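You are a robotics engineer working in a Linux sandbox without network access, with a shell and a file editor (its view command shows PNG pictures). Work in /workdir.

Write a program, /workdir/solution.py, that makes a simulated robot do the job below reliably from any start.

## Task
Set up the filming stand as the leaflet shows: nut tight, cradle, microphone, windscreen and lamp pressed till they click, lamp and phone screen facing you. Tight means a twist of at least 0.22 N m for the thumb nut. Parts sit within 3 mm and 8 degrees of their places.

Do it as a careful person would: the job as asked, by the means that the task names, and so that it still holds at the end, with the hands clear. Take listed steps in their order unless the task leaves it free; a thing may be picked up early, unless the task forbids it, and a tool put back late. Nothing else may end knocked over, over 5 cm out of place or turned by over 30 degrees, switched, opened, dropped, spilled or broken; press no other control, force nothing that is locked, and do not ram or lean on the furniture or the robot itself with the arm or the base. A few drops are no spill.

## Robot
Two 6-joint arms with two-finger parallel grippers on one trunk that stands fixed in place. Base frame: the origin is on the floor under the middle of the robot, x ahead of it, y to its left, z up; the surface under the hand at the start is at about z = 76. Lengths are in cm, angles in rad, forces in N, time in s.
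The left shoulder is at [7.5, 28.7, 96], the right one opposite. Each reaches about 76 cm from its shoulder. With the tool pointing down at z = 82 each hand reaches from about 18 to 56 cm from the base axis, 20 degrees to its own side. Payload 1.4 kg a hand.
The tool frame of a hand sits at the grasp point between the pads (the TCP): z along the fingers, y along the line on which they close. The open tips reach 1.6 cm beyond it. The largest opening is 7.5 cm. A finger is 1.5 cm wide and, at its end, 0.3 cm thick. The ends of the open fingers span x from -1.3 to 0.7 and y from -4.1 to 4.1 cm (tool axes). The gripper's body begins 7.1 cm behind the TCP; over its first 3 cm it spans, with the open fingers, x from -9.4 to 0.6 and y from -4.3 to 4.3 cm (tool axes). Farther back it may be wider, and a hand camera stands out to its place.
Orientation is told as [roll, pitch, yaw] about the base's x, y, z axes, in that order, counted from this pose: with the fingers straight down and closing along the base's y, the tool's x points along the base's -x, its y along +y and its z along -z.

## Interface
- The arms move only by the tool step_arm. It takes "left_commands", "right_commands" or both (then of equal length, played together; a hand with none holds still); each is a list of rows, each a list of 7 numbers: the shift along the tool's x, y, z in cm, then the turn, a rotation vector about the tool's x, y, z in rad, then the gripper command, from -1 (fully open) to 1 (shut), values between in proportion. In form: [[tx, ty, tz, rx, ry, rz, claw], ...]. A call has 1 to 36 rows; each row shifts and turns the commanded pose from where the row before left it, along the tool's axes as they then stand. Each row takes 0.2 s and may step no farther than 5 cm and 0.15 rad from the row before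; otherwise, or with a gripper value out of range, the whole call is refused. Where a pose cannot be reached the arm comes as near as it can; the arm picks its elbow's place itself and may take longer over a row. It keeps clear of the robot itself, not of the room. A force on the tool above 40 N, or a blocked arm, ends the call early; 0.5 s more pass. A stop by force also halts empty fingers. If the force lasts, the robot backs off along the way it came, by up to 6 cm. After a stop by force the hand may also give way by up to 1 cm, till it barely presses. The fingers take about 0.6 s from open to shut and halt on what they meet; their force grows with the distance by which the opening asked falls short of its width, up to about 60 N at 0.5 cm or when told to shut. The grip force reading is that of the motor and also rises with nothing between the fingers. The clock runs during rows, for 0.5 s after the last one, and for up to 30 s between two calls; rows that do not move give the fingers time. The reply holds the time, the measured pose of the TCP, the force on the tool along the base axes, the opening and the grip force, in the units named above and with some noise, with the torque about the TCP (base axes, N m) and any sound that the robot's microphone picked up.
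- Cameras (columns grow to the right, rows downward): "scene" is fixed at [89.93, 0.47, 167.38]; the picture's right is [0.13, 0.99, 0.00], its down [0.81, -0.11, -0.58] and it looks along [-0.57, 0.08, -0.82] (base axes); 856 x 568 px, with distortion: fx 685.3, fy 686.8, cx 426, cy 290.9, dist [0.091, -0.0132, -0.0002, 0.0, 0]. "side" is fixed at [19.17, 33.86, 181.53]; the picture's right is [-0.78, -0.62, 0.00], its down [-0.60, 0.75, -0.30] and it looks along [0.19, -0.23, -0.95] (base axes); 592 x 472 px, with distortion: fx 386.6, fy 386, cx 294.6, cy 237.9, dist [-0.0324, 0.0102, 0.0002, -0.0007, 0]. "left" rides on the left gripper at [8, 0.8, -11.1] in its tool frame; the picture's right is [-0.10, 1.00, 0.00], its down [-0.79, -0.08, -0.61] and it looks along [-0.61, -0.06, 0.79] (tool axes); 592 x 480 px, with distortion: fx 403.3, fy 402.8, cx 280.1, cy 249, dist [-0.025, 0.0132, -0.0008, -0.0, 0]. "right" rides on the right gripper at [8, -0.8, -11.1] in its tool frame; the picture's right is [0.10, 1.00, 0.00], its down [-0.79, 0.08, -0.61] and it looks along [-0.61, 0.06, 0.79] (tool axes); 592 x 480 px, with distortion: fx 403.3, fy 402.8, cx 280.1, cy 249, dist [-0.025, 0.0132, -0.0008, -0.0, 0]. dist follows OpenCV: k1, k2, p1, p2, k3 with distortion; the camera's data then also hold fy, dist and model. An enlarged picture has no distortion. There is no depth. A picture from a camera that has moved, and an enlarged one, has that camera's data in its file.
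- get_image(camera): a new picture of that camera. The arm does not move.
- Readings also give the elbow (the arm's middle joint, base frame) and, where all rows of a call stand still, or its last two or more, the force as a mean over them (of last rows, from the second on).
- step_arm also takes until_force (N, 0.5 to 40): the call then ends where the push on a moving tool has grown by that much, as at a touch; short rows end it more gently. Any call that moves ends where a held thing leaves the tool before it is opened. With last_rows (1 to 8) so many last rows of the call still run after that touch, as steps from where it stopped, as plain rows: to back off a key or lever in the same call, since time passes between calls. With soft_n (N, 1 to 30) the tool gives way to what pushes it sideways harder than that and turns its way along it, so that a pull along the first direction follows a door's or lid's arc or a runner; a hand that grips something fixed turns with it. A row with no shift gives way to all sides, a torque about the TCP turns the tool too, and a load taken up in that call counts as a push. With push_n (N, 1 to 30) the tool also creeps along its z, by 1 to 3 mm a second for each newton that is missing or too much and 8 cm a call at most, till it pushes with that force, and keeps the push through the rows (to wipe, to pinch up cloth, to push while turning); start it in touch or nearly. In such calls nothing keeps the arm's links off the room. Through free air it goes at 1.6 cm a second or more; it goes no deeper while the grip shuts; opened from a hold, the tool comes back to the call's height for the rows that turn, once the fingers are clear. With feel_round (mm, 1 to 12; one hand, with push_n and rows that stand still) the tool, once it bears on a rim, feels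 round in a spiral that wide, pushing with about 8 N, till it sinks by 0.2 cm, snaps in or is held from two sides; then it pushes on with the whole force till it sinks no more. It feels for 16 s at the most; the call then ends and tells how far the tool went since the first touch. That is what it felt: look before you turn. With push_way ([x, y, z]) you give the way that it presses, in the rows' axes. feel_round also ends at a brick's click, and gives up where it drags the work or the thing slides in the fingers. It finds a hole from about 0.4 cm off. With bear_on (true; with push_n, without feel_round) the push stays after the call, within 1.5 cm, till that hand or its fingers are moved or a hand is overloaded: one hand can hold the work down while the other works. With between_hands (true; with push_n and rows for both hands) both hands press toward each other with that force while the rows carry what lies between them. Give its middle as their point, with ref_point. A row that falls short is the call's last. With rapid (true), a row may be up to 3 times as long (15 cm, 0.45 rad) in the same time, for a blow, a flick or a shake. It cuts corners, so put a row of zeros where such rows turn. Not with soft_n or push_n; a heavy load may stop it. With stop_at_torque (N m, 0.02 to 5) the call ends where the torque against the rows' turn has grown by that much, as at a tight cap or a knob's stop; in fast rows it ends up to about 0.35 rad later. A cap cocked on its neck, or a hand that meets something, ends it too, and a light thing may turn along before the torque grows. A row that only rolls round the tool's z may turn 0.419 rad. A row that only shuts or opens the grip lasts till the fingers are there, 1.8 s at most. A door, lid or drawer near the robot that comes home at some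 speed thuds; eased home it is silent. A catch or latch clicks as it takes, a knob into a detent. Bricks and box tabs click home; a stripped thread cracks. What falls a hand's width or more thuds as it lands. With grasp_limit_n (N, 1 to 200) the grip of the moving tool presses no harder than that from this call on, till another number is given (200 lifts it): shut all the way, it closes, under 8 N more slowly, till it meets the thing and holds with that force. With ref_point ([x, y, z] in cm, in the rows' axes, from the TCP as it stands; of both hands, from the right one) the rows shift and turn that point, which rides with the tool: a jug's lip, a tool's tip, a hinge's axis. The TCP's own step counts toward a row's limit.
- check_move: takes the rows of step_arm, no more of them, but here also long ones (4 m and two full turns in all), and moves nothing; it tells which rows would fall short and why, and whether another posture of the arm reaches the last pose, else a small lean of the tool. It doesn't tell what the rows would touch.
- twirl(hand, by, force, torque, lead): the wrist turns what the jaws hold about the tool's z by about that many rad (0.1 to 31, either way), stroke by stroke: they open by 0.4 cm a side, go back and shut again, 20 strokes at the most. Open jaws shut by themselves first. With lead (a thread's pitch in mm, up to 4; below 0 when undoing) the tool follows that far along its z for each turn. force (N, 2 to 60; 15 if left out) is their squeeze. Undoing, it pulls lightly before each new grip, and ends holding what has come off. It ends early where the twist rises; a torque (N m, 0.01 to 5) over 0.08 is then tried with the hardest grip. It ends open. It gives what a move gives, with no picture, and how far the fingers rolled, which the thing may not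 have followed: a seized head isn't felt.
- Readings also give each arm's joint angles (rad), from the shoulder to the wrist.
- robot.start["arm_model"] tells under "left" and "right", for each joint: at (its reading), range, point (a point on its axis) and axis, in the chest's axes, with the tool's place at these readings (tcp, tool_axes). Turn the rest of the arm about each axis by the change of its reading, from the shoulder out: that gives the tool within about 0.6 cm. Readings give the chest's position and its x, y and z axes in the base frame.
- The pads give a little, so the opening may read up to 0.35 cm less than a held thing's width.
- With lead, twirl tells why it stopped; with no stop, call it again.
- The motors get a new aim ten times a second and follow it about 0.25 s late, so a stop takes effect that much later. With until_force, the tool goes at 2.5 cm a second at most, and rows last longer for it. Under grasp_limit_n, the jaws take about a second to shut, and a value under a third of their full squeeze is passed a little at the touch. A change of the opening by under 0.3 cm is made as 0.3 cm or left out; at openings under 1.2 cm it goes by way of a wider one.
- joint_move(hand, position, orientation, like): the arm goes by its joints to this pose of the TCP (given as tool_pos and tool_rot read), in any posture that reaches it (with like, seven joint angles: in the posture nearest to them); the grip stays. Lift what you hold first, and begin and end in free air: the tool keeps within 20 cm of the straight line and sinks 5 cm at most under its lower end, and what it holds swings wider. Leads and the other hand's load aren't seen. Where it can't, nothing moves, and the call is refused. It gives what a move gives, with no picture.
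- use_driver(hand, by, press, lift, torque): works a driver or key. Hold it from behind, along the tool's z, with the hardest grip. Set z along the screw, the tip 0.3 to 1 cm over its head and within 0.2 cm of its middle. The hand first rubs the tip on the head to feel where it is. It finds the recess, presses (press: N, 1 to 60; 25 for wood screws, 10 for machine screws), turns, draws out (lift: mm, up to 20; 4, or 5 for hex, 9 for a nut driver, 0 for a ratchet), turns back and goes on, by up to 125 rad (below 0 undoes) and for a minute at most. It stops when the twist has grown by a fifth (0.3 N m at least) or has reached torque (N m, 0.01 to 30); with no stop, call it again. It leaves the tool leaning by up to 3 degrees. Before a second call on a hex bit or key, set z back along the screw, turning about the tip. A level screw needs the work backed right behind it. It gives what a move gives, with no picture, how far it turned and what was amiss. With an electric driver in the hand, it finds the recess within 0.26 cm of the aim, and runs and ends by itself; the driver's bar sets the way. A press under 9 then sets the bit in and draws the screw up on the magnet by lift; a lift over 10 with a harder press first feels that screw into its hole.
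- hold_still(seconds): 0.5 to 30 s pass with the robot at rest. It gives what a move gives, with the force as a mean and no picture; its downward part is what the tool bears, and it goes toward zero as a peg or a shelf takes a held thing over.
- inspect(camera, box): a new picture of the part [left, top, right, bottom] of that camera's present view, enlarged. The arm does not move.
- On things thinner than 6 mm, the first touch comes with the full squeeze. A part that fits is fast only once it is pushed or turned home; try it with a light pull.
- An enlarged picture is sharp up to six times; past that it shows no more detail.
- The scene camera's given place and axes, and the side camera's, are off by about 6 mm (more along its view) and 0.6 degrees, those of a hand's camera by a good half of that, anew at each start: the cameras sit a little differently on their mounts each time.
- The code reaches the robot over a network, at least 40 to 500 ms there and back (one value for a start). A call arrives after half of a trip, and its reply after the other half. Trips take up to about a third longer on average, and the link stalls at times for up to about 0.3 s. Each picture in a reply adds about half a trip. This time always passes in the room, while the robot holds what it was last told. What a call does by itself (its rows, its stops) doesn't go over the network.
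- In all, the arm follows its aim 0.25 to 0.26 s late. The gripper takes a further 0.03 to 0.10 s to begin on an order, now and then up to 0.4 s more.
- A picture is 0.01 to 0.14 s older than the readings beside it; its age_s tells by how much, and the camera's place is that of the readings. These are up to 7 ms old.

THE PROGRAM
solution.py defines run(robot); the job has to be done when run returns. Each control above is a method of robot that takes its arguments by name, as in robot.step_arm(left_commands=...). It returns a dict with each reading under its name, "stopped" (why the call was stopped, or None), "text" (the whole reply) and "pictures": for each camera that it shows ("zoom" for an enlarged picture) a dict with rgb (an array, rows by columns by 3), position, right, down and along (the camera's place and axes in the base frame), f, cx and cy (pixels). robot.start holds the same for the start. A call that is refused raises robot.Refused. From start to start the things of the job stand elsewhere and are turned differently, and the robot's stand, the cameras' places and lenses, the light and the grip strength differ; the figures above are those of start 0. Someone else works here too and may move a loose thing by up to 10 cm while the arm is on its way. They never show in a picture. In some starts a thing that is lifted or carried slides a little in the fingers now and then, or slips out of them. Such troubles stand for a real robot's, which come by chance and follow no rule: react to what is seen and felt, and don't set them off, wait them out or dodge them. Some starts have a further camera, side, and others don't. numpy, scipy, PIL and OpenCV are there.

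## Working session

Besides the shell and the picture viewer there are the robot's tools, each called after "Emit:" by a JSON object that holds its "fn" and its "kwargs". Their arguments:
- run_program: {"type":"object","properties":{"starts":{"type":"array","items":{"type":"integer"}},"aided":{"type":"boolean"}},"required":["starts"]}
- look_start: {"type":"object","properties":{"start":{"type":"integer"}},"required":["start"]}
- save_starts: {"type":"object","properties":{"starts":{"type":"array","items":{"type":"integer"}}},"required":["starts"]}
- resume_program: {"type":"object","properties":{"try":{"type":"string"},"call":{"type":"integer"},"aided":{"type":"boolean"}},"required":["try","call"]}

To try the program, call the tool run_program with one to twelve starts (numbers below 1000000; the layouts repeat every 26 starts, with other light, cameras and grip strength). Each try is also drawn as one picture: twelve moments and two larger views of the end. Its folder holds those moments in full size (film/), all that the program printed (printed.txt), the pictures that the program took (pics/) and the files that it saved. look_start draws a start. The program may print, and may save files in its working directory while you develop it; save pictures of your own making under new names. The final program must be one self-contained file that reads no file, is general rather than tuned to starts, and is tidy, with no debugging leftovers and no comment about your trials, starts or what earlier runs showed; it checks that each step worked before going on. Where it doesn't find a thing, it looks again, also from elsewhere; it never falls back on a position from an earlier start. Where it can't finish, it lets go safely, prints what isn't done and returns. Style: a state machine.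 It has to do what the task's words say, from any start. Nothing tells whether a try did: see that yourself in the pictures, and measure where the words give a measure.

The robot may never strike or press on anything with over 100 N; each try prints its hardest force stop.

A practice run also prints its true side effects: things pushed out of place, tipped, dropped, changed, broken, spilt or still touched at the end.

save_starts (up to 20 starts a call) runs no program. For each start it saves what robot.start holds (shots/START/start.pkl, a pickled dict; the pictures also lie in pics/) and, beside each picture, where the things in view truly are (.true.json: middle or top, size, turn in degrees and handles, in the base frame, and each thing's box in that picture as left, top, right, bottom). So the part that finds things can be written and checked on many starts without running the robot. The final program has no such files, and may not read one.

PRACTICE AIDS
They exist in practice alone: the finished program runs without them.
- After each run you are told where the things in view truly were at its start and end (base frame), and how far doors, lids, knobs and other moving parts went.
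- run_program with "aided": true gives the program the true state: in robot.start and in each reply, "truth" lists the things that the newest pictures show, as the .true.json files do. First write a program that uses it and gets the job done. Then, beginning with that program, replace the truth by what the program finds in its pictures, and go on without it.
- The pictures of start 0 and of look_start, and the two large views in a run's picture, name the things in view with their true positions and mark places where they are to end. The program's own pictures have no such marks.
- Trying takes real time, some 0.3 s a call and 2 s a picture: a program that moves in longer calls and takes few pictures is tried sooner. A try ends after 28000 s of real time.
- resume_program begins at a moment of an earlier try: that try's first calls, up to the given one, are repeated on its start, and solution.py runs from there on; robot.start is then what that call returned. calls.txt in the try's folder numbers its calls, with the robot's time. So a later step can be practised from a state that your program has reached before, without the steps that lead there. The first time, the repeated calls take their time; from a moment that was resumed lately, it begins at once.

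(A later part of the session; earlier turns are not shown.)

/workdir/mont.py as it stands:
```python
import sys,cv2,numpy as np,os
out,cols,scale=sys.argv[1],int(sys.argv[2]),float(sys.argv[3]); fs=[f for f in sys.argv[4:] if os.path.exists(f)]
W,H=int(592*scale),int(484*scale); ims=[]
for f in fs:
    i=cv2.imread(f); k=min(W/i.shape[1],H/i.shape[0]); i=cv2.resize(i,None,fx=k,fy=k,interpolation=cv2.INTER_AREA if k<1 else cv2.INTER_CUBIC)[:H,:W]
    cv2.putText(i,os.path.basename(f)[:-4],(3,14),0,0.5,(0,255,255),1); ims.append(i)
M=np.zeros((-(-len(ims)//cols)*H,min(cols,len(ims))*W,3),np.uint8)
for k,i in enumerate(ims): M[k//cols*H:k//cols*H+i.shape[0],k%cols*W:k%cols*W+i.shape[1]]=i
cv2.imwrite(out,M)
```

```bash
cd /workdir && cat src/plan.py
```

```text
# ---------------------------------------------------------------- planning

Hold = namedtuple('Hold', 'arm grasp')
Move = namedtuple('Move', 'hold goal aloft onward')  # who holds the part, where it is to go, and the move after that
PLAY = 1.4  # how much wider than a part the fingers open
FIRM = 27  # the hardest push on a part that is to click (N)
MAKESHIFT, NEVER = 5.0, 1000.0  # costs: of grasps that only serve to get a part out of a tight place; of what cannot be done


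def backed(T, by):
    return T @ pose(-np.multiply.outer(by, Z))


def raised(T, by):
    return pose(np.multiply.outer(by, Z)) @ T


def tight_cost(gap, least, ample):
    return NEVER if gap < least else 2 * max(1 - gap / ample, 0) ** 2


def reach_costs(holds, poses, rise):
    """How near its limits the arm comes with each hold (rows) at each pose of the part (columns)."""
    costs = np.zeros((len(holds), len(poses)), np.float32)
    for k, (arm, grasp) in enumerate(holds):
        tool = poses @ grasp.T
        q = arm.joints_for(np.array([tool, backed(tool, grasp.depth), raised(tool, rise)]))
        margin = (arm.chain.margin(q) + [[0], [0.04], [0.02]]).min(0)
        costs[k] = np.where((margin > 0.07 - 0.1 * grasp.slack) & (np.ptp(q, axis=0).max(-1) < 0.9), 0.25 / np.maximum(margin, 0.07), NEVER)
    return costs


def contact_cost(world, hold, thing, T, rise, play=PLAY):
    """How tight it is to hold a part at a pose, to raise it from there, and to come and go with open fingers."""
    (arm, grasp), obstacles = hold, world.obstacles([thing])
    poses = np.concatenate([backed(T @ grasp.T, grasp.depth * np.array([0, 0.5, 1])), raised(T @ grasp.T, rise * np.array([0.5, 1]))])
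    q, widths = arm.joints_for(poses), np.minimum(grasp.width + play * np.array([1, 1, 1, 0, 0]), OPEN)
    palm, *bodies = arm.placed(q, widths)
    return (tight_cost(clearance(bodies[:2], obstacles, 0.4).min(), 0.1 - grasp.slack, 0.4)
            + tight_cost(clearance([palm] + bodies[2:], obstacles, 1.2).min(), 0.05 - grasp.slack, 1.2)
            + tight_cost(arm.room(q, widths, [], 1.2).min(), 0.0, 1.2))


def handover_cost(world, thing, giver, taker, T):
    """How tight it is for one hand to take a part from the other at a pose."""
    gaps = []
    for (arm, grasp), (other, grip) in ((giver, taker), (taker, giver)):
        q, width = arm.joints_for(backed(T @ grasp.T, grasp.depth * np.array([0, 0.5, 1]))), min(grasp.width + PLAY, OPEN)
        bodies = arm.placed(q, width)
        gaps.append(clearance(bodies, other.obstacles(other.joints_for(T @ grip.T), grip.width), 2.0).min())
        if gaps[-1] < 0.3:
            return NEVER
        gaps.append(clearance(bodies + [(thing.shape, np.array([T] * 3), 0.0)], world.obstacles([thing]), 4.0).min() - 2)
        gaps += [clearance(bodies[3:], [(thing.shape, T, 0.0)], 2.0).min(), arm.room(q, width, [], 2.0).min()]
    return tight_cost(min(gaps), 0.3, 2.0)


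def crowding(holds):
    """For each pair of holds on a part in the air, how much the hands are in each other's way."""
    balls = np.array([[0, 0, 0.8, 1.0], [-1.5, 0, -2.5, 2.4], [-4, 0, -8, 6.0], [8, 0, -12, 2.2], [-4.4, 0, -17, 5]])
    middles = apply(np.array([hold.grasp.T for hold in holds]), balls[:, :3])
    gaps = functools.reduce(np.minimum, (length(middles[:, None, a] - middles[None, :, b]) - balls[a, 3] - balls[b, 3]
                                         for a, b in itertools.product(range(len(balls)), repeat=2)))
    sides = np.array([hold.arm.sign for hold in holds])
    return np.where((gaps > 0.8) & (sides[:, None] != sides), 2 + 2 / np.maximum(gaps, 0.8), NEVER)


def usable_grasps(thing, arm):
    """The grasps of a part with which the hand itself keeps off it, each with the way that the fingers go in."""
    usable, part, depths = [], [(thing.shape, np.eye(4), 0.0)], np.arange(2.5, 8.1, 0.5)
    for grasp in GRASPS[thing.name]():
        poses = backed(grasp.T, np.array([0, 2.0]))
        fingers = [(f.shape, poses @ pose(Y * s * (grasp.width / 2 + 0.6)), 0.0) for f, s in zip(arm.fingers, (1, -1))]
        if clearance(fingers + [(arm.hand.shape, poses, 0.5)], part, 0.5).min() > 0.15:
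            poses = backed(grasp.T, depths)
            gaps = clearance([(arm.fingers[0].shape, poses @ pose(Y * y), 0.0) for y in (0, -0.3)], part, 1.5)
            usable.append(grasp._replace(depth=depths[np.argmax((gaps > 1.2) | (depths > 7.9))]))
    return usable


def bar_shadow(world):
    """Points of the board that the mounted bar stands over."""
    return apply(world.things['foot'].T @ STEPS[1].seat, world.things['bar'].shape.cloud)[:, :2]


def resting_places(world, thing):
    """Free places on the board at which a part can be set down; one that has tipped over may stay on its side."""
    if thing.name not in RESTS:
        return np.zeros((0, 4, 4))
    spots = world.board.T @ pose(np.mgrid[-11:9.1:4, -34:34.1:4, 0:1].reshape(3, -1).T)
    taken = np.vstack([apply(other.T, other.shape.cloud) for other in world.known() if other is not thing])
    free = cKDTree(taken[taken[:, 2] > world.board.position[2] + 0.5, :2]).query(spots[:, :2, 3])[0]
    free = np.minimum(free, cKDTree(bar_shadow(world)).query(spots[:, :2, 3])[0] - 2)
    on_foot = (np.abs(apply(inv(world.things['foot'].T), spots[:, :3, 3])[:, :2]) < [6, 10]).all(1)
    spots = spots[(free > thing.shape.half.max() + 2) & ~on_foot]
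    spots = spots[np.argsort(np.abs(spots[:, 1, 3]))[:20]]
    rests = [RESTS[thing.name]]
    if thing.name in ROUND and thing.T[2, 2] < 0.8 < rests[0][2, 2]:
        rests.append(pose(thing.shape.half[0] * Z) @ LYING @ pose(-thing.shape.middle))
    return (spots[:, None] @ np.concatenate([headings(thing, rest)[::2] @ rest for rest in rests])).reshape(-1, 4, 4)


def meeting_places(thing):
    """Poses in the air before the robot at which a part can change hands."""
    middles = np.random.default_rng(0).uniform([30, -10, 92], [46, 10, 108], (600, 3))
    return pose(middles, Rotation.random(len(middles), random_state=0).as_matrix()) @ pose(-thing.shape.middle)


class Route:
    """The cheapest chain of holds from where a part is to one of its seats.

    Reach is tabled for all holds at once; clearance is costly, so it is added only along the chain that is ahead."""

    def __init__(self, world, step, grasps, seats, shunned):
        self.world, self.thing, self.seats = world, world.things[step.part], seats
        self.lift, self.rise = step.lift, step.entry + 1.5
        holds = [Hold(arm, grasp) for arm in world.arms.values() for grasp in grasps]
        self.holder = world.holder(self.thing)
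        if self.holder:
            held = inv(self.thing.value)
            like = min(grasps, key=lambda g: length(g.T[:3, 3] - held[:3, 3]) + angle_between(g.T, held) / 20)
            holds.append(Hold(self.holder, like._replace(T=held, slack=0.4)))
            first = np.r_[np.full(len(holds) - 1, NEVER), 0]
        else:
            first = reach_costs(holds, self.thing.T[None], self.lift)[:, 0]
        kept = [k for k, hold in enumerate(holds) if first[k] < NEVER or hold.grasp.cost < MAKESHIFT]
        self.holds, self.first = [holds[k] for k in kept], first[kept]
        self.shunned, tried = shunned, [move.hold for move in shunned]
        self.own = np.array([grasp.cost + 1.5 * sum(arm is other and angle_between(grasp.T, like.T) < 20 for other, like in tried)
                             for arm, grasp in self.holds])
        self.last = reach_costs(self.holds, seats, self.rise)
        for k, (arm, grasp) in enumerate(self.holds):
            self.last[k] += NEVER * (grasp.cost >= MAKESHIFT and step.seat is not None)
            if step.fasten == 'press':
                give = np.abs(arm.droop(arm.joints_for(seats @ grasp.T), inv(grasp.T)[:3, 3])).max(-1)
                self.last[k] += 60 * give + 0.4 * np.maximum(FIRM - arm.MOST_WOUND / give, 0)
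        self.passing, self.checked, self.chosen = None, set(), {}

    def table_passages(self):
        rests, meetings = resting_places(self.world, self.thing), meeting_places(self.thing)
        self.stations, self.crowding = np.concatenate([rests, meetings]), crowding(self.holds)
        self.aloft = np.arange(len(self.stations)) >= len(rests)
        self.through = np.c_[reach_costs(self.holds, rests, self.lift), reach_costs(self.holds, meetings, 0.0)]
        for move in self.shunned:
            self.through += length(self.stations[:, :3, 3] - move.goal[:3, 3]) < 5
        on_board, in_air = ([(part + row).min(1, initial=NEVER) for row in part] for part in np.hsplit(self.through, [len(rests)]))
        self.passing = 4 + np.minimum(on_board, in_air + self.crowding)

    def check(self, table, index, cost):
        """Adds a test's result to a table's entry, once; tells whether it was there already."""
        if (id(table), index) in self.checked:
            return True
        self.checked.add((id(table), index))
        table[index] += cost()
        return False

    def passage(self, i, j):
        """Chooses where the part passes from one hold to the next; gives what that costs beyond the table's figure."""
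        costs = lambda: self.through[i] + self.through[j] + self.aloft * self.crowding[i, j]
        best = NEVER
        for m in np.argsort(costs())[:8]:
            if costs()[m] < best - 0.5:
                extra = handover_cost(self.world, self.thing, self.holds[i], self.holds[j], self.stations[m]) if self.aloft[m] else 0
                for k in () if self.aloft[m] else (i, j):
                    self.check(self.through, (k, m), lambda: contact_cost(self.world, self.holds[k], self.thing, self.stations[m], self.lift))
                if costs()[m] + extra < best:
                    best, self.chosen[i, j] = costs()[m] + extra, m
        return max(4 + best - self.passing[i, j], 0)

    def cheapest(self):
        """The cheapest chain by the tables as they stand, and its cost."""
        value = end = self.own + self.last.min(1)
        choices = []
        for _ in range(0 if self.passing is None else 2):
            onward = self.own[:, None] + self.passing + value
            choices.insert(0, np.where(end <= onward.min(1), -1, onward.argmin(1)))
            value = np.minimum(end, onward.min(1))
        chain = [int(np.argmin(self.first + value))]
        for choice in choices:
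            if choice[chain[-1]] < 0:
                break
            chain.append(int(choice[chain[-1]]))
        return chain, (self.first + value).min()

    def solve(self):
        world, thing, holds = self.world, self.thing, self.holds
        while True:
            chain, cost = self.cheapest()
            a, z, pairs = chain[0], chain[-1], list(zip(chain, chain[1:]))
            seat = int(self.last[z].argmin())
            if self.passing is None and cost > 11:
                self.table_passages()
            elif cost >= NEVER:
                return None
            elif (self.check(self.first, a, lambda: 0 if self.holder else contact_cost(world, holds[a], thing, thing.T, self.lift))
                  and self.check(self.last, (z, seat), lambda: contact_cost(world, holds[z], thing, self.seats[seat], self.rise, 0.8))
                  and all(self.check(self.passing, pair, lambda: self.passage(*pair)) for pair in pairs)):
                move = Move(holds[z], self.seats[seat], False, None)
                for i, j in pairs[::-1]:
                    move = Move(holds[i], self.stations[self.chosen[i, j]], self.aloft[self.chosen[i, j]], move)
                return move


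def widest_stroke(world, nut):
    """The hold and the headings, clockwise, over which a hand can turn the nut the farthest."""
    angles, strokes = np.arange(210, -211, -5), []
    for arm, lean in itertools.product(world.arms.values(), (0, 12, 24, 34, 44, 54)):
        grasp = Grasp(low_pinch([0, 0, 0.5], 0, lean, 0.7), 3.46, 0.0, 5.0)
        tools = pose(nut.position) @ turn(Z, angles) @ grasp.T
        q = arm.joints_for(np.array([tools, raised(tools, -1.0), backed(tools, grasp.depth)]))
        good = (arm.chain.margin(q).min(0) > 0.12) & np.r_[False, np.abs(np.diff(q[0], axis=0)).max(1) < 0.3]
        if good.any():
            good[good] = arm.room(q[0, good], grasp.width + PLAY, world.obstacles([nut]), 0.3) > 0.1
        strokes += [(Hold(arm, grasp), angles[a:b]) for a, b in np.flatnonzero(np.diff(np.r_[0, good, 0])).reshape(-1, 2)]
    if not strokes:
        raise Setback('no hand can turn it')
    return max(strokes, key=lambda stroke: len(stroke[1]))


def end_hold(world, bar):
    """The best hold near an end of the mounted bar."""
    holds = [Hold(arm, Grasp(pose([0, y, 0.5]) @ turn(Y, -tilt) @ pinch((0, 0, 0), heading, lean, deep=0.7), 3.1,
                             lean_cost(lean) + 0.06 * tilt - 0.3 * abs(y), 4.5))
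             for arm, y, heading, lean, tilt in itertools.product(world.arms.values(), (-14, -11, 10), (90, -90), LEANS, (0, 18, 30))]
    costs = 3 * reach_costs(holds, bar.T[None], 0.0)[:, 0] + [contact_cost(world, hold, bar, bar.T, 0.0) for hold in holds]
    if costs.min() >= NEVER:
        raise Setback('no hand can square the bar')
    return holds[np.argmin(costs + [hold.grasp.cost for hold in holds])]


def touches_behind(cloud, way):
    """Stacks of poses in which the shut fingertips stand behind a part that is to go this way."""
    postures = np.array([turn(Z, heading) @ turn(X, tilt) @ pinch((0, 0, 0), 0, lean, deep=0.0) for heading, lean, tilt
                         in itertools.product(range(-90, 91, 15), LEANS[2:], (0, -22, 22, -40, 40, -55, 55))])
    postures = raised(postures, cloud[:, 2].min() + 0.35 * np.ptp(cloud[:, 2]) - apply(postures, FINGER[-1])[..., 2].min(1))
    along, across = cloud @ way, cloud @ np.cross(Z, way)
    for share, gap in itertools.product((0, -1, 1), (1.0, 2.0)):
        line = across.mean() + share * max(np.ptp(across) / 2 - 1.0, 0)
        yield pose((along[np.abs(across - line) < 1].min() - gap) * way + line * np.cross(Z, way)) @ postures


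def roomiest_shove(world, thing):
    """The move of the shut fingertips that shoves a lying part toward where it has the most room round it."""
    part, obstacles, shifts = (thing.shape, thing.T, 0.0), world.obstacles([thing]), at_height(circle(5.0, 12), 0)
    cloud, taken = apply(thing.T, thing.shape.cloud), np.vstack([apply(T, other.cloud) for other, T, _ in obstacles])
    gaps = cKDTree(taken[taken[:, 2] > cloud[:, 2].min() + 0.5, :2]).query((cloud + 0.8 * shifts[:, None])[..., :2])[0]
    shifts = shifts[np.argsort(0.08 * length((cloud.mean(0) + shifts - apply(world.board.T, -6 * X)) * [1, 0.4, 0]) - np.minimum(gaps, 2.5).mean(1))[:8]]
    free = clearance([(thing.shape, pose(share * shifts + 0.4 * Z) @ thing.T, 0.0) for share in (0.3, 0.7)], obstacles, 0.0) > -0.3
    for shift in shifts[free & (np.ptp(cloud[:, 2]) < 4.5)]:
        for tools, arm in itertools.product(touches_behind(cloud, unit(shift)), world.arms.values()):
            q = arm.joints_for(np.array([backed(tools, 3), tools, pose(shift / 2) @ tools, pose(shift) @ tools, pose(shift) @ backed(tools, 3)]))
            good = np.flatnonzero((arm.chain.margin(q).min(0) > 0.05) & (np.ptp(q, axis=0).max(-1) < 0.9))
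            for k, row in enumerate(q):
                good = good[arm.room(row[good], 0.0, obstacles + [part] * (k < 2), 0.1) > 0.05] if len(good) else good
            if len(good):
                tool = tools[good[tools[good, 2, 2].argmin()]]
                return Move(Hold(arm, Grasp(inv(thing.T) @ tool, 0.0, 0.0)), pose(shift) @ thing.T, False, None)


def lookout(world, arm, points):
    """A pose, well clear of all else, from which a hand sees the most of these points between its open fingers."""
    tips = np.mgrid[22:47:4, 12:49:6, 90:107:4].reshape(3, -1).T * [1, arm.sign, 1]
    way, other = points.mean(0) - tips, arm.partner
    poses = tool_pose(tips, np.degrees(np.arctan2(way[:, 1], way[:, 0])), 52 + np.degrees(np.arcsin(unit(way)[:, 2])))
    poses = poses[(arm.chain.margin(arm.joints_for(poses)) > 0.15) & (length(way) > 21)]
    q, eyes = arm.joints_for(poses), (poses @ arm.camera.value)[:, :3, 3]
    obstacles = world.obstacles() + other.obstacles(other.q, other.width)
    hidden = [np.any([shape.hides(apply(inv(T), eye), apply(inv(T), points)) for shape, T, _ in obstacles], 0).mean() for eye in eyes]
    across = length(np.cross(unit(eyes - points.mean(0)), unit(world.lenses['scene'].camera.position - points.mean(0))))
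    room = arm.room(q, OPEN, obstacles, 7.0)
    return poses[np.argmax((1 - np.array(hidden)) * (1 + across) + room / 4 - arm.sweep(q - arm.q) / 300)]


def free_way(world, arm, goal):
    """Joint angles to pass through on a free way to a goal, with what the hand holds."""
    held, other = next((thing for thing in world.known() if thing.parent is arm.hand), None), arm.partner
    obstacles = world.obstacles([held]) + other.obstacles(other.q, other.width)

    def gaps(q):
        return arm.room(q, arm.width, obstacles, 2.3, held)

    def free(a, b):
        q = np.linspace(a, b, 3 + int(arm.sweep(b - a) / 2.5))
        needed = np.minimum((allowed + 0.15 * arm.sweep(q[:, None] - ends)).min(1), ample)
        return all((gaps(q[k::3]) >= needed[k::3]).all() for k in (1, 0, 2))

    def shortened(path):
        for share, side in ((1, 1), (0.5, 1), (0.5, -1), (0.25, 1), (0.25, -1)):
            for i in range(len(path) - 2, 0, -1):
                via = path[i] + share * (path[i + side] - path[i])
                if free(via, path[i - side]):
                    path[i:i + 1] = [via] * (share < 1)
        return path

    ends = np.array([arm.q, goal])
    allowed, ample = gaps(ends) - 0.25, 2.0
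    if free(*ends):
        return [goal]
    rng, trees = world.rng, ([[ends[0]]], [[ends[1]]])
    for k in range(800):
        grown, opposite, ample = trees[k % 2], trees[1 - k % 2], np.clip(2.4 - k / 150, 0.7, 2.0)
        branch = grown[rng.integers(len(grown))]
        toward = branch[-1] + rng.uniform(0, 0.4) * rng.integers(2) * (opposite[0][0] - branch[-1])
        shift = rng.normal([-4, 0, 6], [6, 6, 5]) * rng.uniform(0.3, 1.3) * [1, 1, rng.random() > 0.25]
        via = arm.joints_for(pose(shift) @ arm.pose_at(toward)) + rng.integers(2) * rng.normal(0, 0.002 * min(k, 150), 6)
        via = np.clip(via, *(arm.chain.limits + [0.12, -0.12]).T)
        if arm.chain.margin(via) < 0.05 or not free(branch[-1], via):
            continue
        grown.append(branch + [via])
        for rest in sorted(opposite, key=lambda b: arm.sweep(b[-1] - via))[:2]:
            if free(via, rest[-1]):
                return shortened((grown[-1] + rest[::-1])[::1 if k % 2 == 0 else -1])[1:]
    raise Setback(f'the {arm.side} arm has no free way')
```

```bash
cd /workdir && O=runs/058_start164/ov; python3 mont.py v/m.png 4 0.62 $O/0385_*.jpg $O/0390_*.jpg $O/0400_*.jpg $O/0406_right.jpg $O/0406_scene.jpg $O/0412_right.jpg $O/0412_scene.jpg $O/0423_*.jpg; grep -l "heard: .*pop" runs/*/log.txt; grep -h "heard" runs/*/log.txt | sed 's/.*heard/heard/' | sort | uniq -c | sort -rn | head
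```

```text
runs/027_start3/log.txt
runs/029_start3/log.txt
runs/029_start5/log.txt
runs/029_start7/log.txt
runs/031_start9/log.txt
runs/033_start29/log.txt
runs/033_start35/log.txt
runs/036_start70/log.txt
runs/050_start101/log.txt
runs/050_start109/log.txt
runs/056_start150/log.txt
runs/058_start164/log.txt
    508 heard: snap
      7 heard: pop
      4 heard: pop, snap
      2 heard: thud
      1 heard: snap, pop
      1 heard', "left joints allow a turn about the tool's z of"}
```

View /workdir/v/m.png

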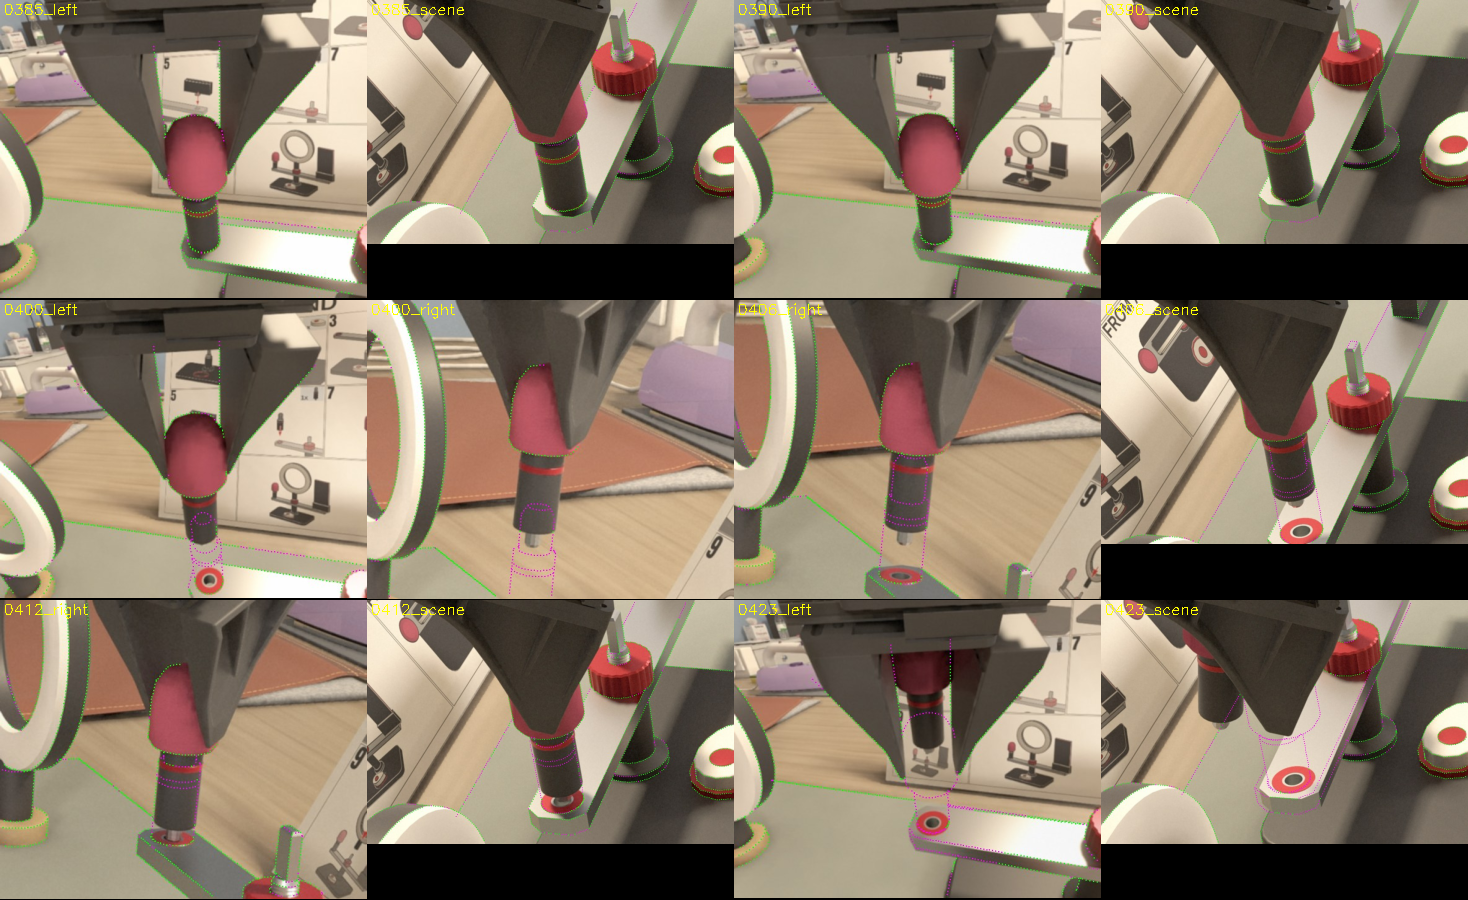

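```bash
cd /workdir && for f in $(grep -l "heard: .*pop" runs/*/log.txt); do echo "#### $f"; n=$(grep -n "heard: .*pop" $f | head -1 | cut -d: -f1); head -$n $f | grep "^==" | tail -1; sed -n "$((n-4)),$((n+4))p" $f | cut -c1-170; done; cat src/grasp.py | sed -n 1,119p
```

```text
#### runs/027_start3/log.txt
== 767 cradle recover clock 1526 real 3676 cpu 308
  767 see cradle 0.67 v151 [right:0.50 scene:0.44] inhand [0.  0.2 0. ]mm [ 0.3  0.  -0.1] toseat [-2.7  1.5 12.6]mm [ 0.5  0.4 -0.3] sd [0.33 0.32 0.37]
  !! SETBACK it does not go into its place
== 767 cradle recover clock 1526 real 3676 cpu 308
  768 grip right 0.0 45 -> 1.52 35.7
   >> 769 heard: pop
== 769 cradle plan clock 1531 real 3684 cpu 308
  route R1.6[ 0.  -0.4  2.5] [ 49.5 -14.3  88.5] h96 l19 > [ 50.  -13.6  85.1] h94 l20 cost 2.7
== 769 cradle seat clock 1531 real 3684 cpu 308
  772 see cradle 0.72 v151 [right:0.52 scene:0.29] inhand [ 0.  -0.5  0.6]mm [-0.   0.1  0. ] toseat [-5.2 -3.4 47.9]mm [-0.7  1.7  0.5] sd [0.59 0.46 0.47]
#### runs/029_start3/log.txt
== 511 windscreen finish clock 904 real 1413 cpu 122 mem 324
  508 see windscreen 0.28 [left:0.65 scene:0.67] inhand [-0.  0. -0.]mm [ 0.1  0.  -0. ] toseat [ 1.5 -1.3 51.1]mm [-0.1  0.1  0.1] sd [0.62 0.72 0.56]
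  511 see windscreen 0.34 [left:0.64 scene:0.68 right:0.71] inhand [7.7 1.3 2. ]mm [-0.3 -3.7 -1.5] toseat [ 9.2  0.2 53.1]mm [-0.5 -3.7 -1.4] sd [0.45 0.54 0.23]
  !! SETBACK it does not show where it was
== 511 windscreen finish clock 904 real 1413 cpu 122 mem 324
   >> 512 heard: pop
    512 push rows 33 F [-3.7  1.  22.9] M [-0.07  0.57 -0.1 ] w 3.04 off [ 14.9 -17.3 -46.5]
   >> 513 heard: snap
== 515 end clock 926 real 1445 cpu 122 mem 324
#### runs/029_start5/log.txt
== 391 windscreen finish clock 783 real 1164 cpu 109 mem 321
  389 see windscreen 0.28 [left:0.69 scene:0.72] inhand [ 0. -0. -0.]mm [-0. -0.  0.] toseat [-1.2 -3.1 54.9]mm [-0.8  0.2 -0.2] sd [0.95 0.59 0.35]
  391 see windscreen 0.25 [left:0.67 scene:0.72] inhand [ 0. -0. -0.]mm [-0. -0.  0.] toseat [-1.1 -3.1 54.9]mm [-0.8  0.2 -0.1] sd [0.94 0.58 0.35]
  !! SETBACK it does not show where it was
== 391 windscreen finish clock 783 real 1164 cpu 109 mem 321
   >> 392 heard: snap, pop
    392 push rows 33 F [-12.7   3.6  31.6] M [-0.4   0.31 -0.17] w 2.79 off [ 10.2 -16.4 -52.1]
   >> 393 stops so far: 1, the hardest at 40 N
   >> 393 stopped in row 1 (left hand): the force on the tool passed its limit at 40 N (the readings are from after the stop); the commanded pose is now the measured one
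  !! SETBACK stopped in row 1 (left hand): the force on the tool passed its limit at 40 N (the readings are from after the stop); the commanded pose is now the measured o
#### runs/029_start7/log.txt
== 403 windscreen press clock 744 real 1233 cpu 83 mem 327
    399 push rows 20 F [ 4.5 -1.   0.5] M [ 0.   -0.01  0.  ] w 3.22 off [-1.1 -0.3  5.3]
    400 push rows 2 F [ 3.5 -0.5  0.1] M [-0.01  0.04 -0.03] w 3.22 off [ 0.1 -0.2  6.2]
  403 see windscreen 0.89 [left:0.71 scene:0.70 right:0.69] inhand [-0.1  0.  -0. ]mm [-0.1  0.1 -0.1] toseat [-0.4  0.1  6.3]mm [ 0.  -0.1 -0.8] sd [0.23 0.26 0.23]
== 403 windscreen press clock 744 real 1233 cpu 83 mem 327
   >> 404 heard: pop, snap
    404 push rows 3 F [ 1.  -1.1  8. ] M [ 0.   -0.03 -0.06] w 3.2 off [-0.5 -0.7 -1.5]
    405 push rows 6 F [-2.6  0.5  0.2] M [ 0.01 -0.05 -0.01] w 3.2 off [-1.1  1.  -0.8]
== 405 windscreen release clock 749 real 1242 cpu 83 mem 327
   >> 406 heard: snap
#### runs/031_start9/log.txt
== 929 lamp hand_over clock 1729 real 4009 cpu 246 mem 455
  929 grip left 0.0 50 -> 2.38 50.9
== 929 lamp plan clock 1729 real 4006 cpu 244 mem 455
  route L2.0[-0.1  0.3 18. ] [ 44.8  10.8 104.8] h-44 l83 > [ 39.4   2.2 109.2] h-19 l77 ^ R2.5[-0.6 -2.5  5. ] [ 43.8  -7.3 100.9] h61 l67 > [42.  -8.6 98. ] h-7 l50 ^ L
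== 929 lamp hand_over clock 1729 real 4009 cpu 246 mem 455
   >> 931 heard: pop
   >> 931 stopped in row 17 (left hand): the held thing left the tool; the commanded pose is now the measured one
  !! SETBACK stopped in row 17 (left hand): the held thing left the tool; the commanded pose is now the measured one
== 931 lamp recover clock 1742 real 4042 cpu 246 mem 455
  932 grip left 0.0 50 -> 0.03 0.0
#### runs/033_start29/log.txt
== 439 windscreen press clock 995 real 1940 cpu 119 mem 318
  439 see windscreen 0.88 [left:0.68 right:0.68 scene:0.75] inhand [-0.1 -0.  -0.1]mm [-0.4  0.4  0.1] toseat [-0.5 -0.2  9.9]mm [-0.2  0.5  0.4] sd [0.3  0.34 0.31]
== 439 windscreen press clock 995 real 1940 cpu 119 mem 318
   >> 440 heard: snap
    440 push rows 3 F [ 2.7 -2.   5.3] M [0.13 0.   0.01] w 3.2 off [-0.  -0.5 -0.8]
   >> 441 heard: pop
    441 push rows 6 F [-1.2  0.1  0.1] M [-0.01  0.01  0.01] w 3.2 off [-2.6  1.6  2.9]
  443 see windscreen 0.83 [left:0.67 right:0.49] inhand [ 0.  -0.   0.2]mm [ 0.1  0.  -0.1] toseat [-0.1  0.5  3.7]mm [0.1 0.5 0.6] sd [0.37 0.4  0.32]
  !! SETBACK it did not click
== 443 windscreen recover clock 1002 real 1962 cpu 120 mem 318
#### runs/033_start35/log.txt
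== 613 lamp pick clock 1287 real 2692 cpu 157 mem 388
  627 grip left 0.0 50 -> 2.16 46.6
    628 push rows 3 F [-2.4  0.8 -2.6] M [-0.06 -0.14  0.26] w 2.16 off [-0.2 -6.2  1.2]
    631 push rows 20 F [-4.9 -0.1 -9.1] M [ 0.01 -0.32  0.2 ] w 2.16 off [-1.5 -1.9  4.1]
    633 push rows 20 F [ -4.8  -0.5 -14.6] M [ 0.09 -0.44  0.25] w 2.16 off [-3.3  1.5  6.4]
   >> 635 heard: pop
  637 see lamp 0.62 [left:0.00 scene:0.54] inhand 
== 637 lamp plan clock 1358 real 2831 cpu 160 mem 388
  route L2.0[ 0.1  0.8 18.7] [ 52.2   7.2 116.5] h-73 l69 > [ 52.6   7.6 104.5] h-76 l56 cost 2.9
== 637 lamp seat clock 1358 real 2831 cpu 160 mem 388
#### runs/036_start70/log.txt
== 343 windscreen press clock 692 real 1538 cpu 162 mem 368
  343 see windscreen 0.78 [left:0.71 right:0.70 scene:0.79] inhand [ 0.1 -0.1 -0.1]mm [-0.4 -0.3  0.1] toseat [-0.3 -0.7  4.8]mm [-0.6  0.1 -0.1] sd [0.25 0.3  0.25]
== 343 windscreen press clock 692 real 1538 cpu 162 mem 368
   >> 344 heard: snap
    344 push rows 3 F [-0.9  0.2  8.5] M [ 0.06 -0.03 -0.02] w 3.21 off [-0.4 -0.4 -1.5]
   >> 345 heard: pop
    345 push rows 6 F [-1.4 -0.2 -0.8] M [-0.03  0.05  0.04] w 3.21 off [-0.5  0.3  0.2]
  347 see windscreen 0.81 [left:0.70 right:0.71] inhand [ 0.  -0.1  0.1]mm [-0.1 -0.2  0.3] toseat [-0.3  0.2  0.3]mm [-0.6 -0.1  0.2] sd [0.3  0.36 0.25]
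  !! SETBACK it did not click
== 347 windscreen recover clock 696 real 1557 cpu 163 mem 368
#### runs/050_start101/log.txt
== 455 windscreen press clock 844 real 1568 cpu 136 mem 560
    451 push rows 6 F [-0.9  1.   0.2] M [-0.04  0.02 -0.03] w 3.27 off [ 0.1 -0.8 10.8]
    452 push rows 2 F [-0.1 -0.7  0.9] M [-0.01  0.02  0.03] w 3.27 off [0.1 1.4 8.9]
  455 see windscreen 0.89 [left:0.73 scene:0.75 right:0.65] inhand [-0.1 -0.  -0. ]mm [-0.  0.  0.] toseat [0.2 0.4 8.9]mm [ 0.1 -0.3 -0.2] sd [0.26 0.22 0.21]
== 455 windscreen press clock 844 real 1568 cpu 136 mem 560
   >> 456 heard: pop, snap
    456 push rows 3 F [-0.6  0.9  6.3] M [ 0.03  0.04 -0.01] w 3.27 off [-1.3 -0.4 -1.8]
    457 push rows 6 F [-1.7  1.5 -0.6] M [0.01 0.02 0.03] w 3.27 off [-0.8 -0.5  0.4]
== 457 windscreen release clock 849 real 1579 cpu 136 mem 560
   >> 458 heard: snap
#### runs/050_start109/log.txt
== 351 windscreen press clock 818 real 1514 cpu 121 mem 370
    347 push rows 6 F [0.3 0.  1.7] M [-0.02  0.01  0.  ] w 3.2 off [-0.1 -0.  13. ]
    348 push rows 3 F [-0.8 -0.3  0. ] M [0.05 0.04 0.01] w 3.2 off [-0.2  0.5  8.3]
  351 see windscreen 0.76 [left:0.67 scene:0.76 side:0.77] inhand [-0.2  0.   0.1]mm [-0.2  0.2  0.3] toseat [-0.3  0.5  8.9]mm [-0.1 -0.1  0.1] sd [0.28 0.28 0.23]
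== 351 windscreen press clock 818 real 1514 cpu 121 mem 370
   >> 352 heard: pop, snap
    352 push rows 3 F [-0.5 -0.5  8.2] M [ 0.05 -0.01  0.01] w 3.2 off [-0.8  0.9 -1.1]
    353 push rows 6 F [ 1.2 -1.   2.5] M [ 0.03  0.02 -0.01] w 3.2 off [-0.2  0.6  0.3]
== 353 windscreen release clock 825 real 1528 cpu 121 mem 370
   >> 354 heard: snap
#### runs/056_start150/log.txt
== 519 windscreen press clock 1030 real 1523 cpu 173 mem 524
    515 push rows 6 F [ 0.1 -0.2  0.5] M [0.01 0.02 0.03] w 3.21 off [-0.8  0.2 11.1]
    516 push rows 2 F [-0.4  0.1  0.6] M [-0.02  0.03  0.  ] w 3.21 off [ 0.5 -0.4  8.9]
  519 see windscreen 0.84 [left:0.76 right:0.71 scene:0.65] inhand [-0.2  0.2  0.1]mm [0.7 0.1 0.1] toseat [ 0.3 -0.4  9.2]mm [ 0.5 -0.2  0. ] sd [0.23 0.29 0.22]
== 519 windscreen press clock 1030 real 1523 cpu 173 mem 524
   >> 520 heard: pop, snap
    520 push rows 3 F [0.5 0.4 8.2] M [ 0.07 -0.08 -0.02] w 3.21 off [-0.6 -0.5 -1. ]
    521 push rows 6 F [ 1.6 -1.   1.5] M [ 0.03 -0.02  0.02] w 3.21 off [ 0.7 -2.  -0.2]
== 521 windscreen release clock 1035 real 1532 cpu 173 mem 524
   >> 522 heard: snap
#### runs/058_start164/log.txt
== 385 windscreen press clock 767 real 1202 cpu 100 mem 405
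== 385 windscreen press clock 767 real 1202 cpu 100 mem 405
    386 push rows 3 F [ 1.3 -0.1  7.5] M [-0.01 -0.01  0.  ] w 3.18 off [ 1.  -0.3  2.1]
   >> 387 heard: snap
    387 push rows 3 F [ 0.1  0.4 10.6] M [-0.06 -0.03  0.01] w 3.18 off [-1.7 -1.  -2.5]
   >> 388 heard: pop
    388 push rows 6 F [ 0.4 -0.3 -0.3] M [-0.02 -0.02 -0.01] w 3.18 off [ 1.2 -0.5 -0.5]
  390 see windscreen 0.86 [left:0.75 scene:0.72] inhand [-0.2  0.7  0.9]mm [ 0.9  0.5 -0.1] toseat [0.6 0.5 0.5]mm [-0.6 -0.4 -0.5] sd [0.32 0.36 0.31]
  !! SETBACK it did not click
== 390 windscreen recover clock 773 real 1219 cpu 101 mem 405


# ---------------------------------------------------------------- the leaflet's steps, and how each part can be held

Grasp = namedtuple('Grasp', 'T width cost depth slack', defaults=[3.5, 0.0])  # T is the tool's pose in the part's frame
Step = namedtuple('Step', 'part on seat turns entry snug sway squeeze fasten weight lift', defaults=[None, 0.0, 1.2])
LYING = turn(Y, 90)
RESTS = dict(remote=pose(), nut=pose(), windscreen=pose(),
             cradle=pose([-1.58, 0, 0.795]) @ LYING, microphone=pose([-2.0, 0, 1.03]) @ LYING)
STEPS = [  # seat on the part that bears it; turns that look alike; heights at which it meets and binds; tilt allowed
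    Step('remote', 'foot', pose(RING), 1, 0.4, 0.22, 6, squeeze=20),
    Step('bar', 'foot', pose(POST + 6.07 * Z), 1, 5.33, 0.0, 18, squeeze=60, weight=2.0),
    Step('nut', 'foot', pose(POST + 7.05 * Z), 24, 4.35, 1.05, 6, squeeze=20, fasten='tighten'),
    Step('cradle', 'bar', pose([0, -13.47, 1]), 2, 0.85, 0.58, 6, squeeze=45, fasten='press', weight=0.3),
    Step('microphone', 'bar', pose([0, 10.5, 1]), 24, 0.85, 0.5, 6, squeeze=45, fasten='press', weight=0.4),
    Step('windscreen', 'microphone', pose(4.02 * Z), 24, 2.25, 0.9, 7, squeeze=12, fasten='press'),
    Step('phone', 'cradle', pose(0.6 * Z), 1, 2.56, 0.0, 6, squeeze=40, weight=1.7, lift=3.4),
    Step('lamp', 'foot', pose(POST + 9.25 * Z), 1, 2.15, 0.9, 6, squeeze=50, fasten='press', weight=1.6, lift=3.4)]
LEANS = (-30, -15, 0, 12, 24, 34, 44)


def pinch(point, heading, lean, roll=0.0, deep=1.0):
    """The tool's pose with a point between its pads, this deep from their tips."""
    return tool_pose(point, heading, lean, roll) @ pose([0.1 + 0.3 * max(deep - 0.6, 0), 0, deep - 1.66])


def low_pinch(point, heading, lean, deep=0.6, tilt=0.0, width=0.0):
    """A pinch above a point, with the lower fingertip down at its height; tilt leans the hand toward one finger."""
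    T = pose(point) @ turn(Z, heading) @ turn(X, tilt) @ pinch((0, 0, 0), 0, lean, deep=deep)
    tips = np.vstack([(FINGER.reshape(-1, 3) + Y * (width / 2 + 0.6)) * [1, side, 1] for side in (1, -1)])
    rise = point[2] - apply(T, tips)[:, 2].min()
    return pose(-rise * T[:3, 2] / -T[2, 2] if tilt else rise * Z) @ T


def lean_cost(lean):
    return (max(lean - 20, 0) / 35) ** 2 + (min(lean, 0) / 35) ** 2


def remote_grasps():
    for heading, lean, tilt in itertools.product(range(0, 360, 15), LEANS, (0, -10, 10)):
        way, slant = turn(Z, heading)[:2, 1], abs(heading % 180 - 90)
        across = (EGG - [0, 0.45]) @ way
        point, width = [*([0, 0.45] + way * (across.max() + across.min()) / 2), 0.2 if slant or tilt else 0.6], np.ptp(across)
        cost = lean_cost(lean) + 5 * bool(slant or tilt) + 2 * math.sin(math.radians(2 * slant)) + 0.2 * abs(tilt)
        T = low_pinch(point, heading, lean, 0.45, tilt, width)
        yield Grasp(T, width, cost)
        yield Grasp(half_turn(Y, 0.585 * Z) @ T, width, cost + 5)


def round_grasps(width, height, floor, middle, endwise):
    """From above, from the side and, for a part that has tipped over, at these headings across its ends."""
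    for heading, lean in itertools.product(range(0, 360, 15), LEANS):
        yield Grasp(low_pinch([0, 0, floor], heading, lean, 0.7), width, lean_cost(lean))
    for heading, lean, side in itertools.product((0, 180), range(55, 131, 15), (1, -1)):
        yield Grasp(pinch([0, 0, middle], heading, side * lean, deep=0.7), width, 4.0)
    for heading, lean, side in itertools.product(endwise, LEANS, (1, -1)):
        yield Grasp(pose(height / 2 * Z) @ inv(LYING) @ pinch((0, 0, 0), side * heading, lean, deep=0.7), height, 5 + lean_cost(lean))


def bar_grasps():
    for y, heading, lean in itertools.product((-5, -2.5, 0, 2.5), (90, -90), LEANS):
        cost = lean_cost(lean) + 0.1 * abs(y + 1)
        yield Grasp(pinch([0, y, 0.5], heading, lean), 3.0, cost)
        for over, tilt in itertools.product((0, 180), (0, -28, 28)):
            low = pose(0.5 * Z) @ turn(Y, over + tilt) @ low_pinch([0, y, -0.9 if tilt else -0.3], heading, lean)
            yield Grasp(low, 3.0 + 0.1 * bool(tilt), cost + (5 if over or tilt else 3))
    for y, heading, roll in itertools.product((-9, -6, -3.5, 3.5, 6), (-40, -20, 0, 20, 40, 160, 180, 200), (90, -90)):
        yield Grasp(pinch([0, y, 0.5], heading, 90, roll, 1.2), 1.0, 0.5 + 0.1 * abs(y + 1) + 3 * (heading > 90))


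def cradle_grasps():
    lying = inv(RESTS['cradle'])
    for y, heading, lean in itertools.product((-3.7, -3.35, -1.9, 1.9, 3.35, 3.7), (90, -90), LEANS):
        yield Grasp(lying @ low_pinch([0, y, 0.25], heading, lean), 3.16, lean_cost(lean) + 0.03 * y * y + 2 * (abs(y) > 3.5))
    for y, heading, lean, tilt in itertools.product((-2.2, 2.2), (90, -90), (0, 24), (-16, 16)):
        yield Grasp(lying @ low_pinch([0, y, 0.2], heading, lean, tilt=tilt, width=3.5), 3.5, 6.0)
    for y, heading, lean in itertools.product((-2.6, 0, 2.6), (90, -90), range(-165, 181, 15)):
        yield Grasp(pinch([0, y, 1.9], heading, lean), 1.59, 0.4 * abs(y) + 5 * (abs(lean) > 90))


def microphone_grasps():
    """Across its body and, where it lies in a tight place, askew or by its head or its plug."""
    lying = inv(RESTS['microphone'])
    for x, heading, lean in itertools.product((-0.6, 0.6, 1.4), (0, 180), (-40, *LEANS)):
        yield Grasp(lying @ low_pinch([x, 0, 0.22], heading, lean, 0.8), 2.06, 0.5 * lean_cost(lean) + 0.3 * abs(x))
    for x, heading, lean, tilt in itertools.product((-0.6, 1.0), (0, 180), (-20, 0, 24), (-18, 18)):
        yield Grasp(lying @ pose(1.03 * Z) @ turn(X, tilt) @ pose(-1.03 * Z) @ low_pinch([x, 0, 0.66], heading, lean, 0.5),
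                    2.06, 3.0, slack=0.15)
    for (x, width), heading, askew, lean in itertools.product(((-1.4, 2.06), (0.6, 2.06), (3.2, 1.6)), (0, 180), range(-44, 45, 22), (-20, 0, 24, 44)):
        width = (width + 1.4 * math.sin(math.radians(abs(askew)))) / math.cos(math.radians(askew))
        yield Grasp(lying @ low_pinch([x, 0, 0.22], heading + askew, lean, 0.8), width, 5 + 0.3 * abs(x) + (askew / 22) ** 2)


def phone_grasps():
    points = [(y, z) for y in (-1.6, 1.6) for z in (3.0, 7.3, 10.3)] + [(0, 12.4)]
    for (y, z), heading, lean in itertools.product(points, (90, -90), range(-150, 181, 20)):
        yield Grasp(pinch([0, y, z], heading, lean, deep=1.5), 0.8, 0.1 * math.hypot(y, z - 7.3))
    for z, heading, lean in itertools.product((5.0, 7.3, 10.0, 12.5), (0, 180), range(-130, 131, 20)):
        yield Grasp(pinch([0, 0, z], heading, lean), 7.2, 2.0 + 0.1 * abs(z - 7.3))
    for z, side, heading, lean in itertools.product((2.4, 5.0, 7.3, 9.6, 12.2), (90, -90), (0, 180), LEANS):
        cost = 4.0 + lean_cost(lean) + 0.06 * (z - 7.3) ** 2
        yield Grasp(pose(z * Z) @ turn(Y, side) @ low_pinch([0, 0, -0.22], heading, lean), 7.2, cost)


def lamp_grasps():
    for hour in (0, 1, 2, 3, 4, 5, 7, 8, 9, 10, 11):
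        dial, cost = pose(11.35 * Z) @ turn(X, 30 * hour), 5.5 * math.sin(hour * math.pi / 6) ** 2
        for heading, lean in itertools.product((90, -90), range(-60, 61, 15)):
            yield Grasp(dial @ pinch([0, 0, 6.8], heading, lean, deep=1.2), 2.02, min(2 * cost, 5.5) + 0.3)
        for heading, roll in itertools.product(range(-50, 51, 10), (90, -90)):
            front = dial @ pinch([0, 0, 6.75], heading, 90, roll, 0.6) @ pose(0.5 * X)
            yield Grasp(front, 2.5, cost + 0.5 + (heading / 60) ** 2)
            if heading in (-20, 0, 20):
                yield Grasp(turn(Z, 180) @ front, 2.5, 6.0)


GRASPS = dict(remote=remote_grasps, bar=bar_grasps, nut=lambda: round_grasps(3.46, 1.52, 0.3, 0.9, [90]),
              cradle=cradle_grasps, microphone=microphone_grasps, windscreen=lambda: round_grasps(3.4, 4.0, 0.6, 1.5, [45, 90, 135]),
              phone=phone_grasps, lamp=lamp_grasps)
```

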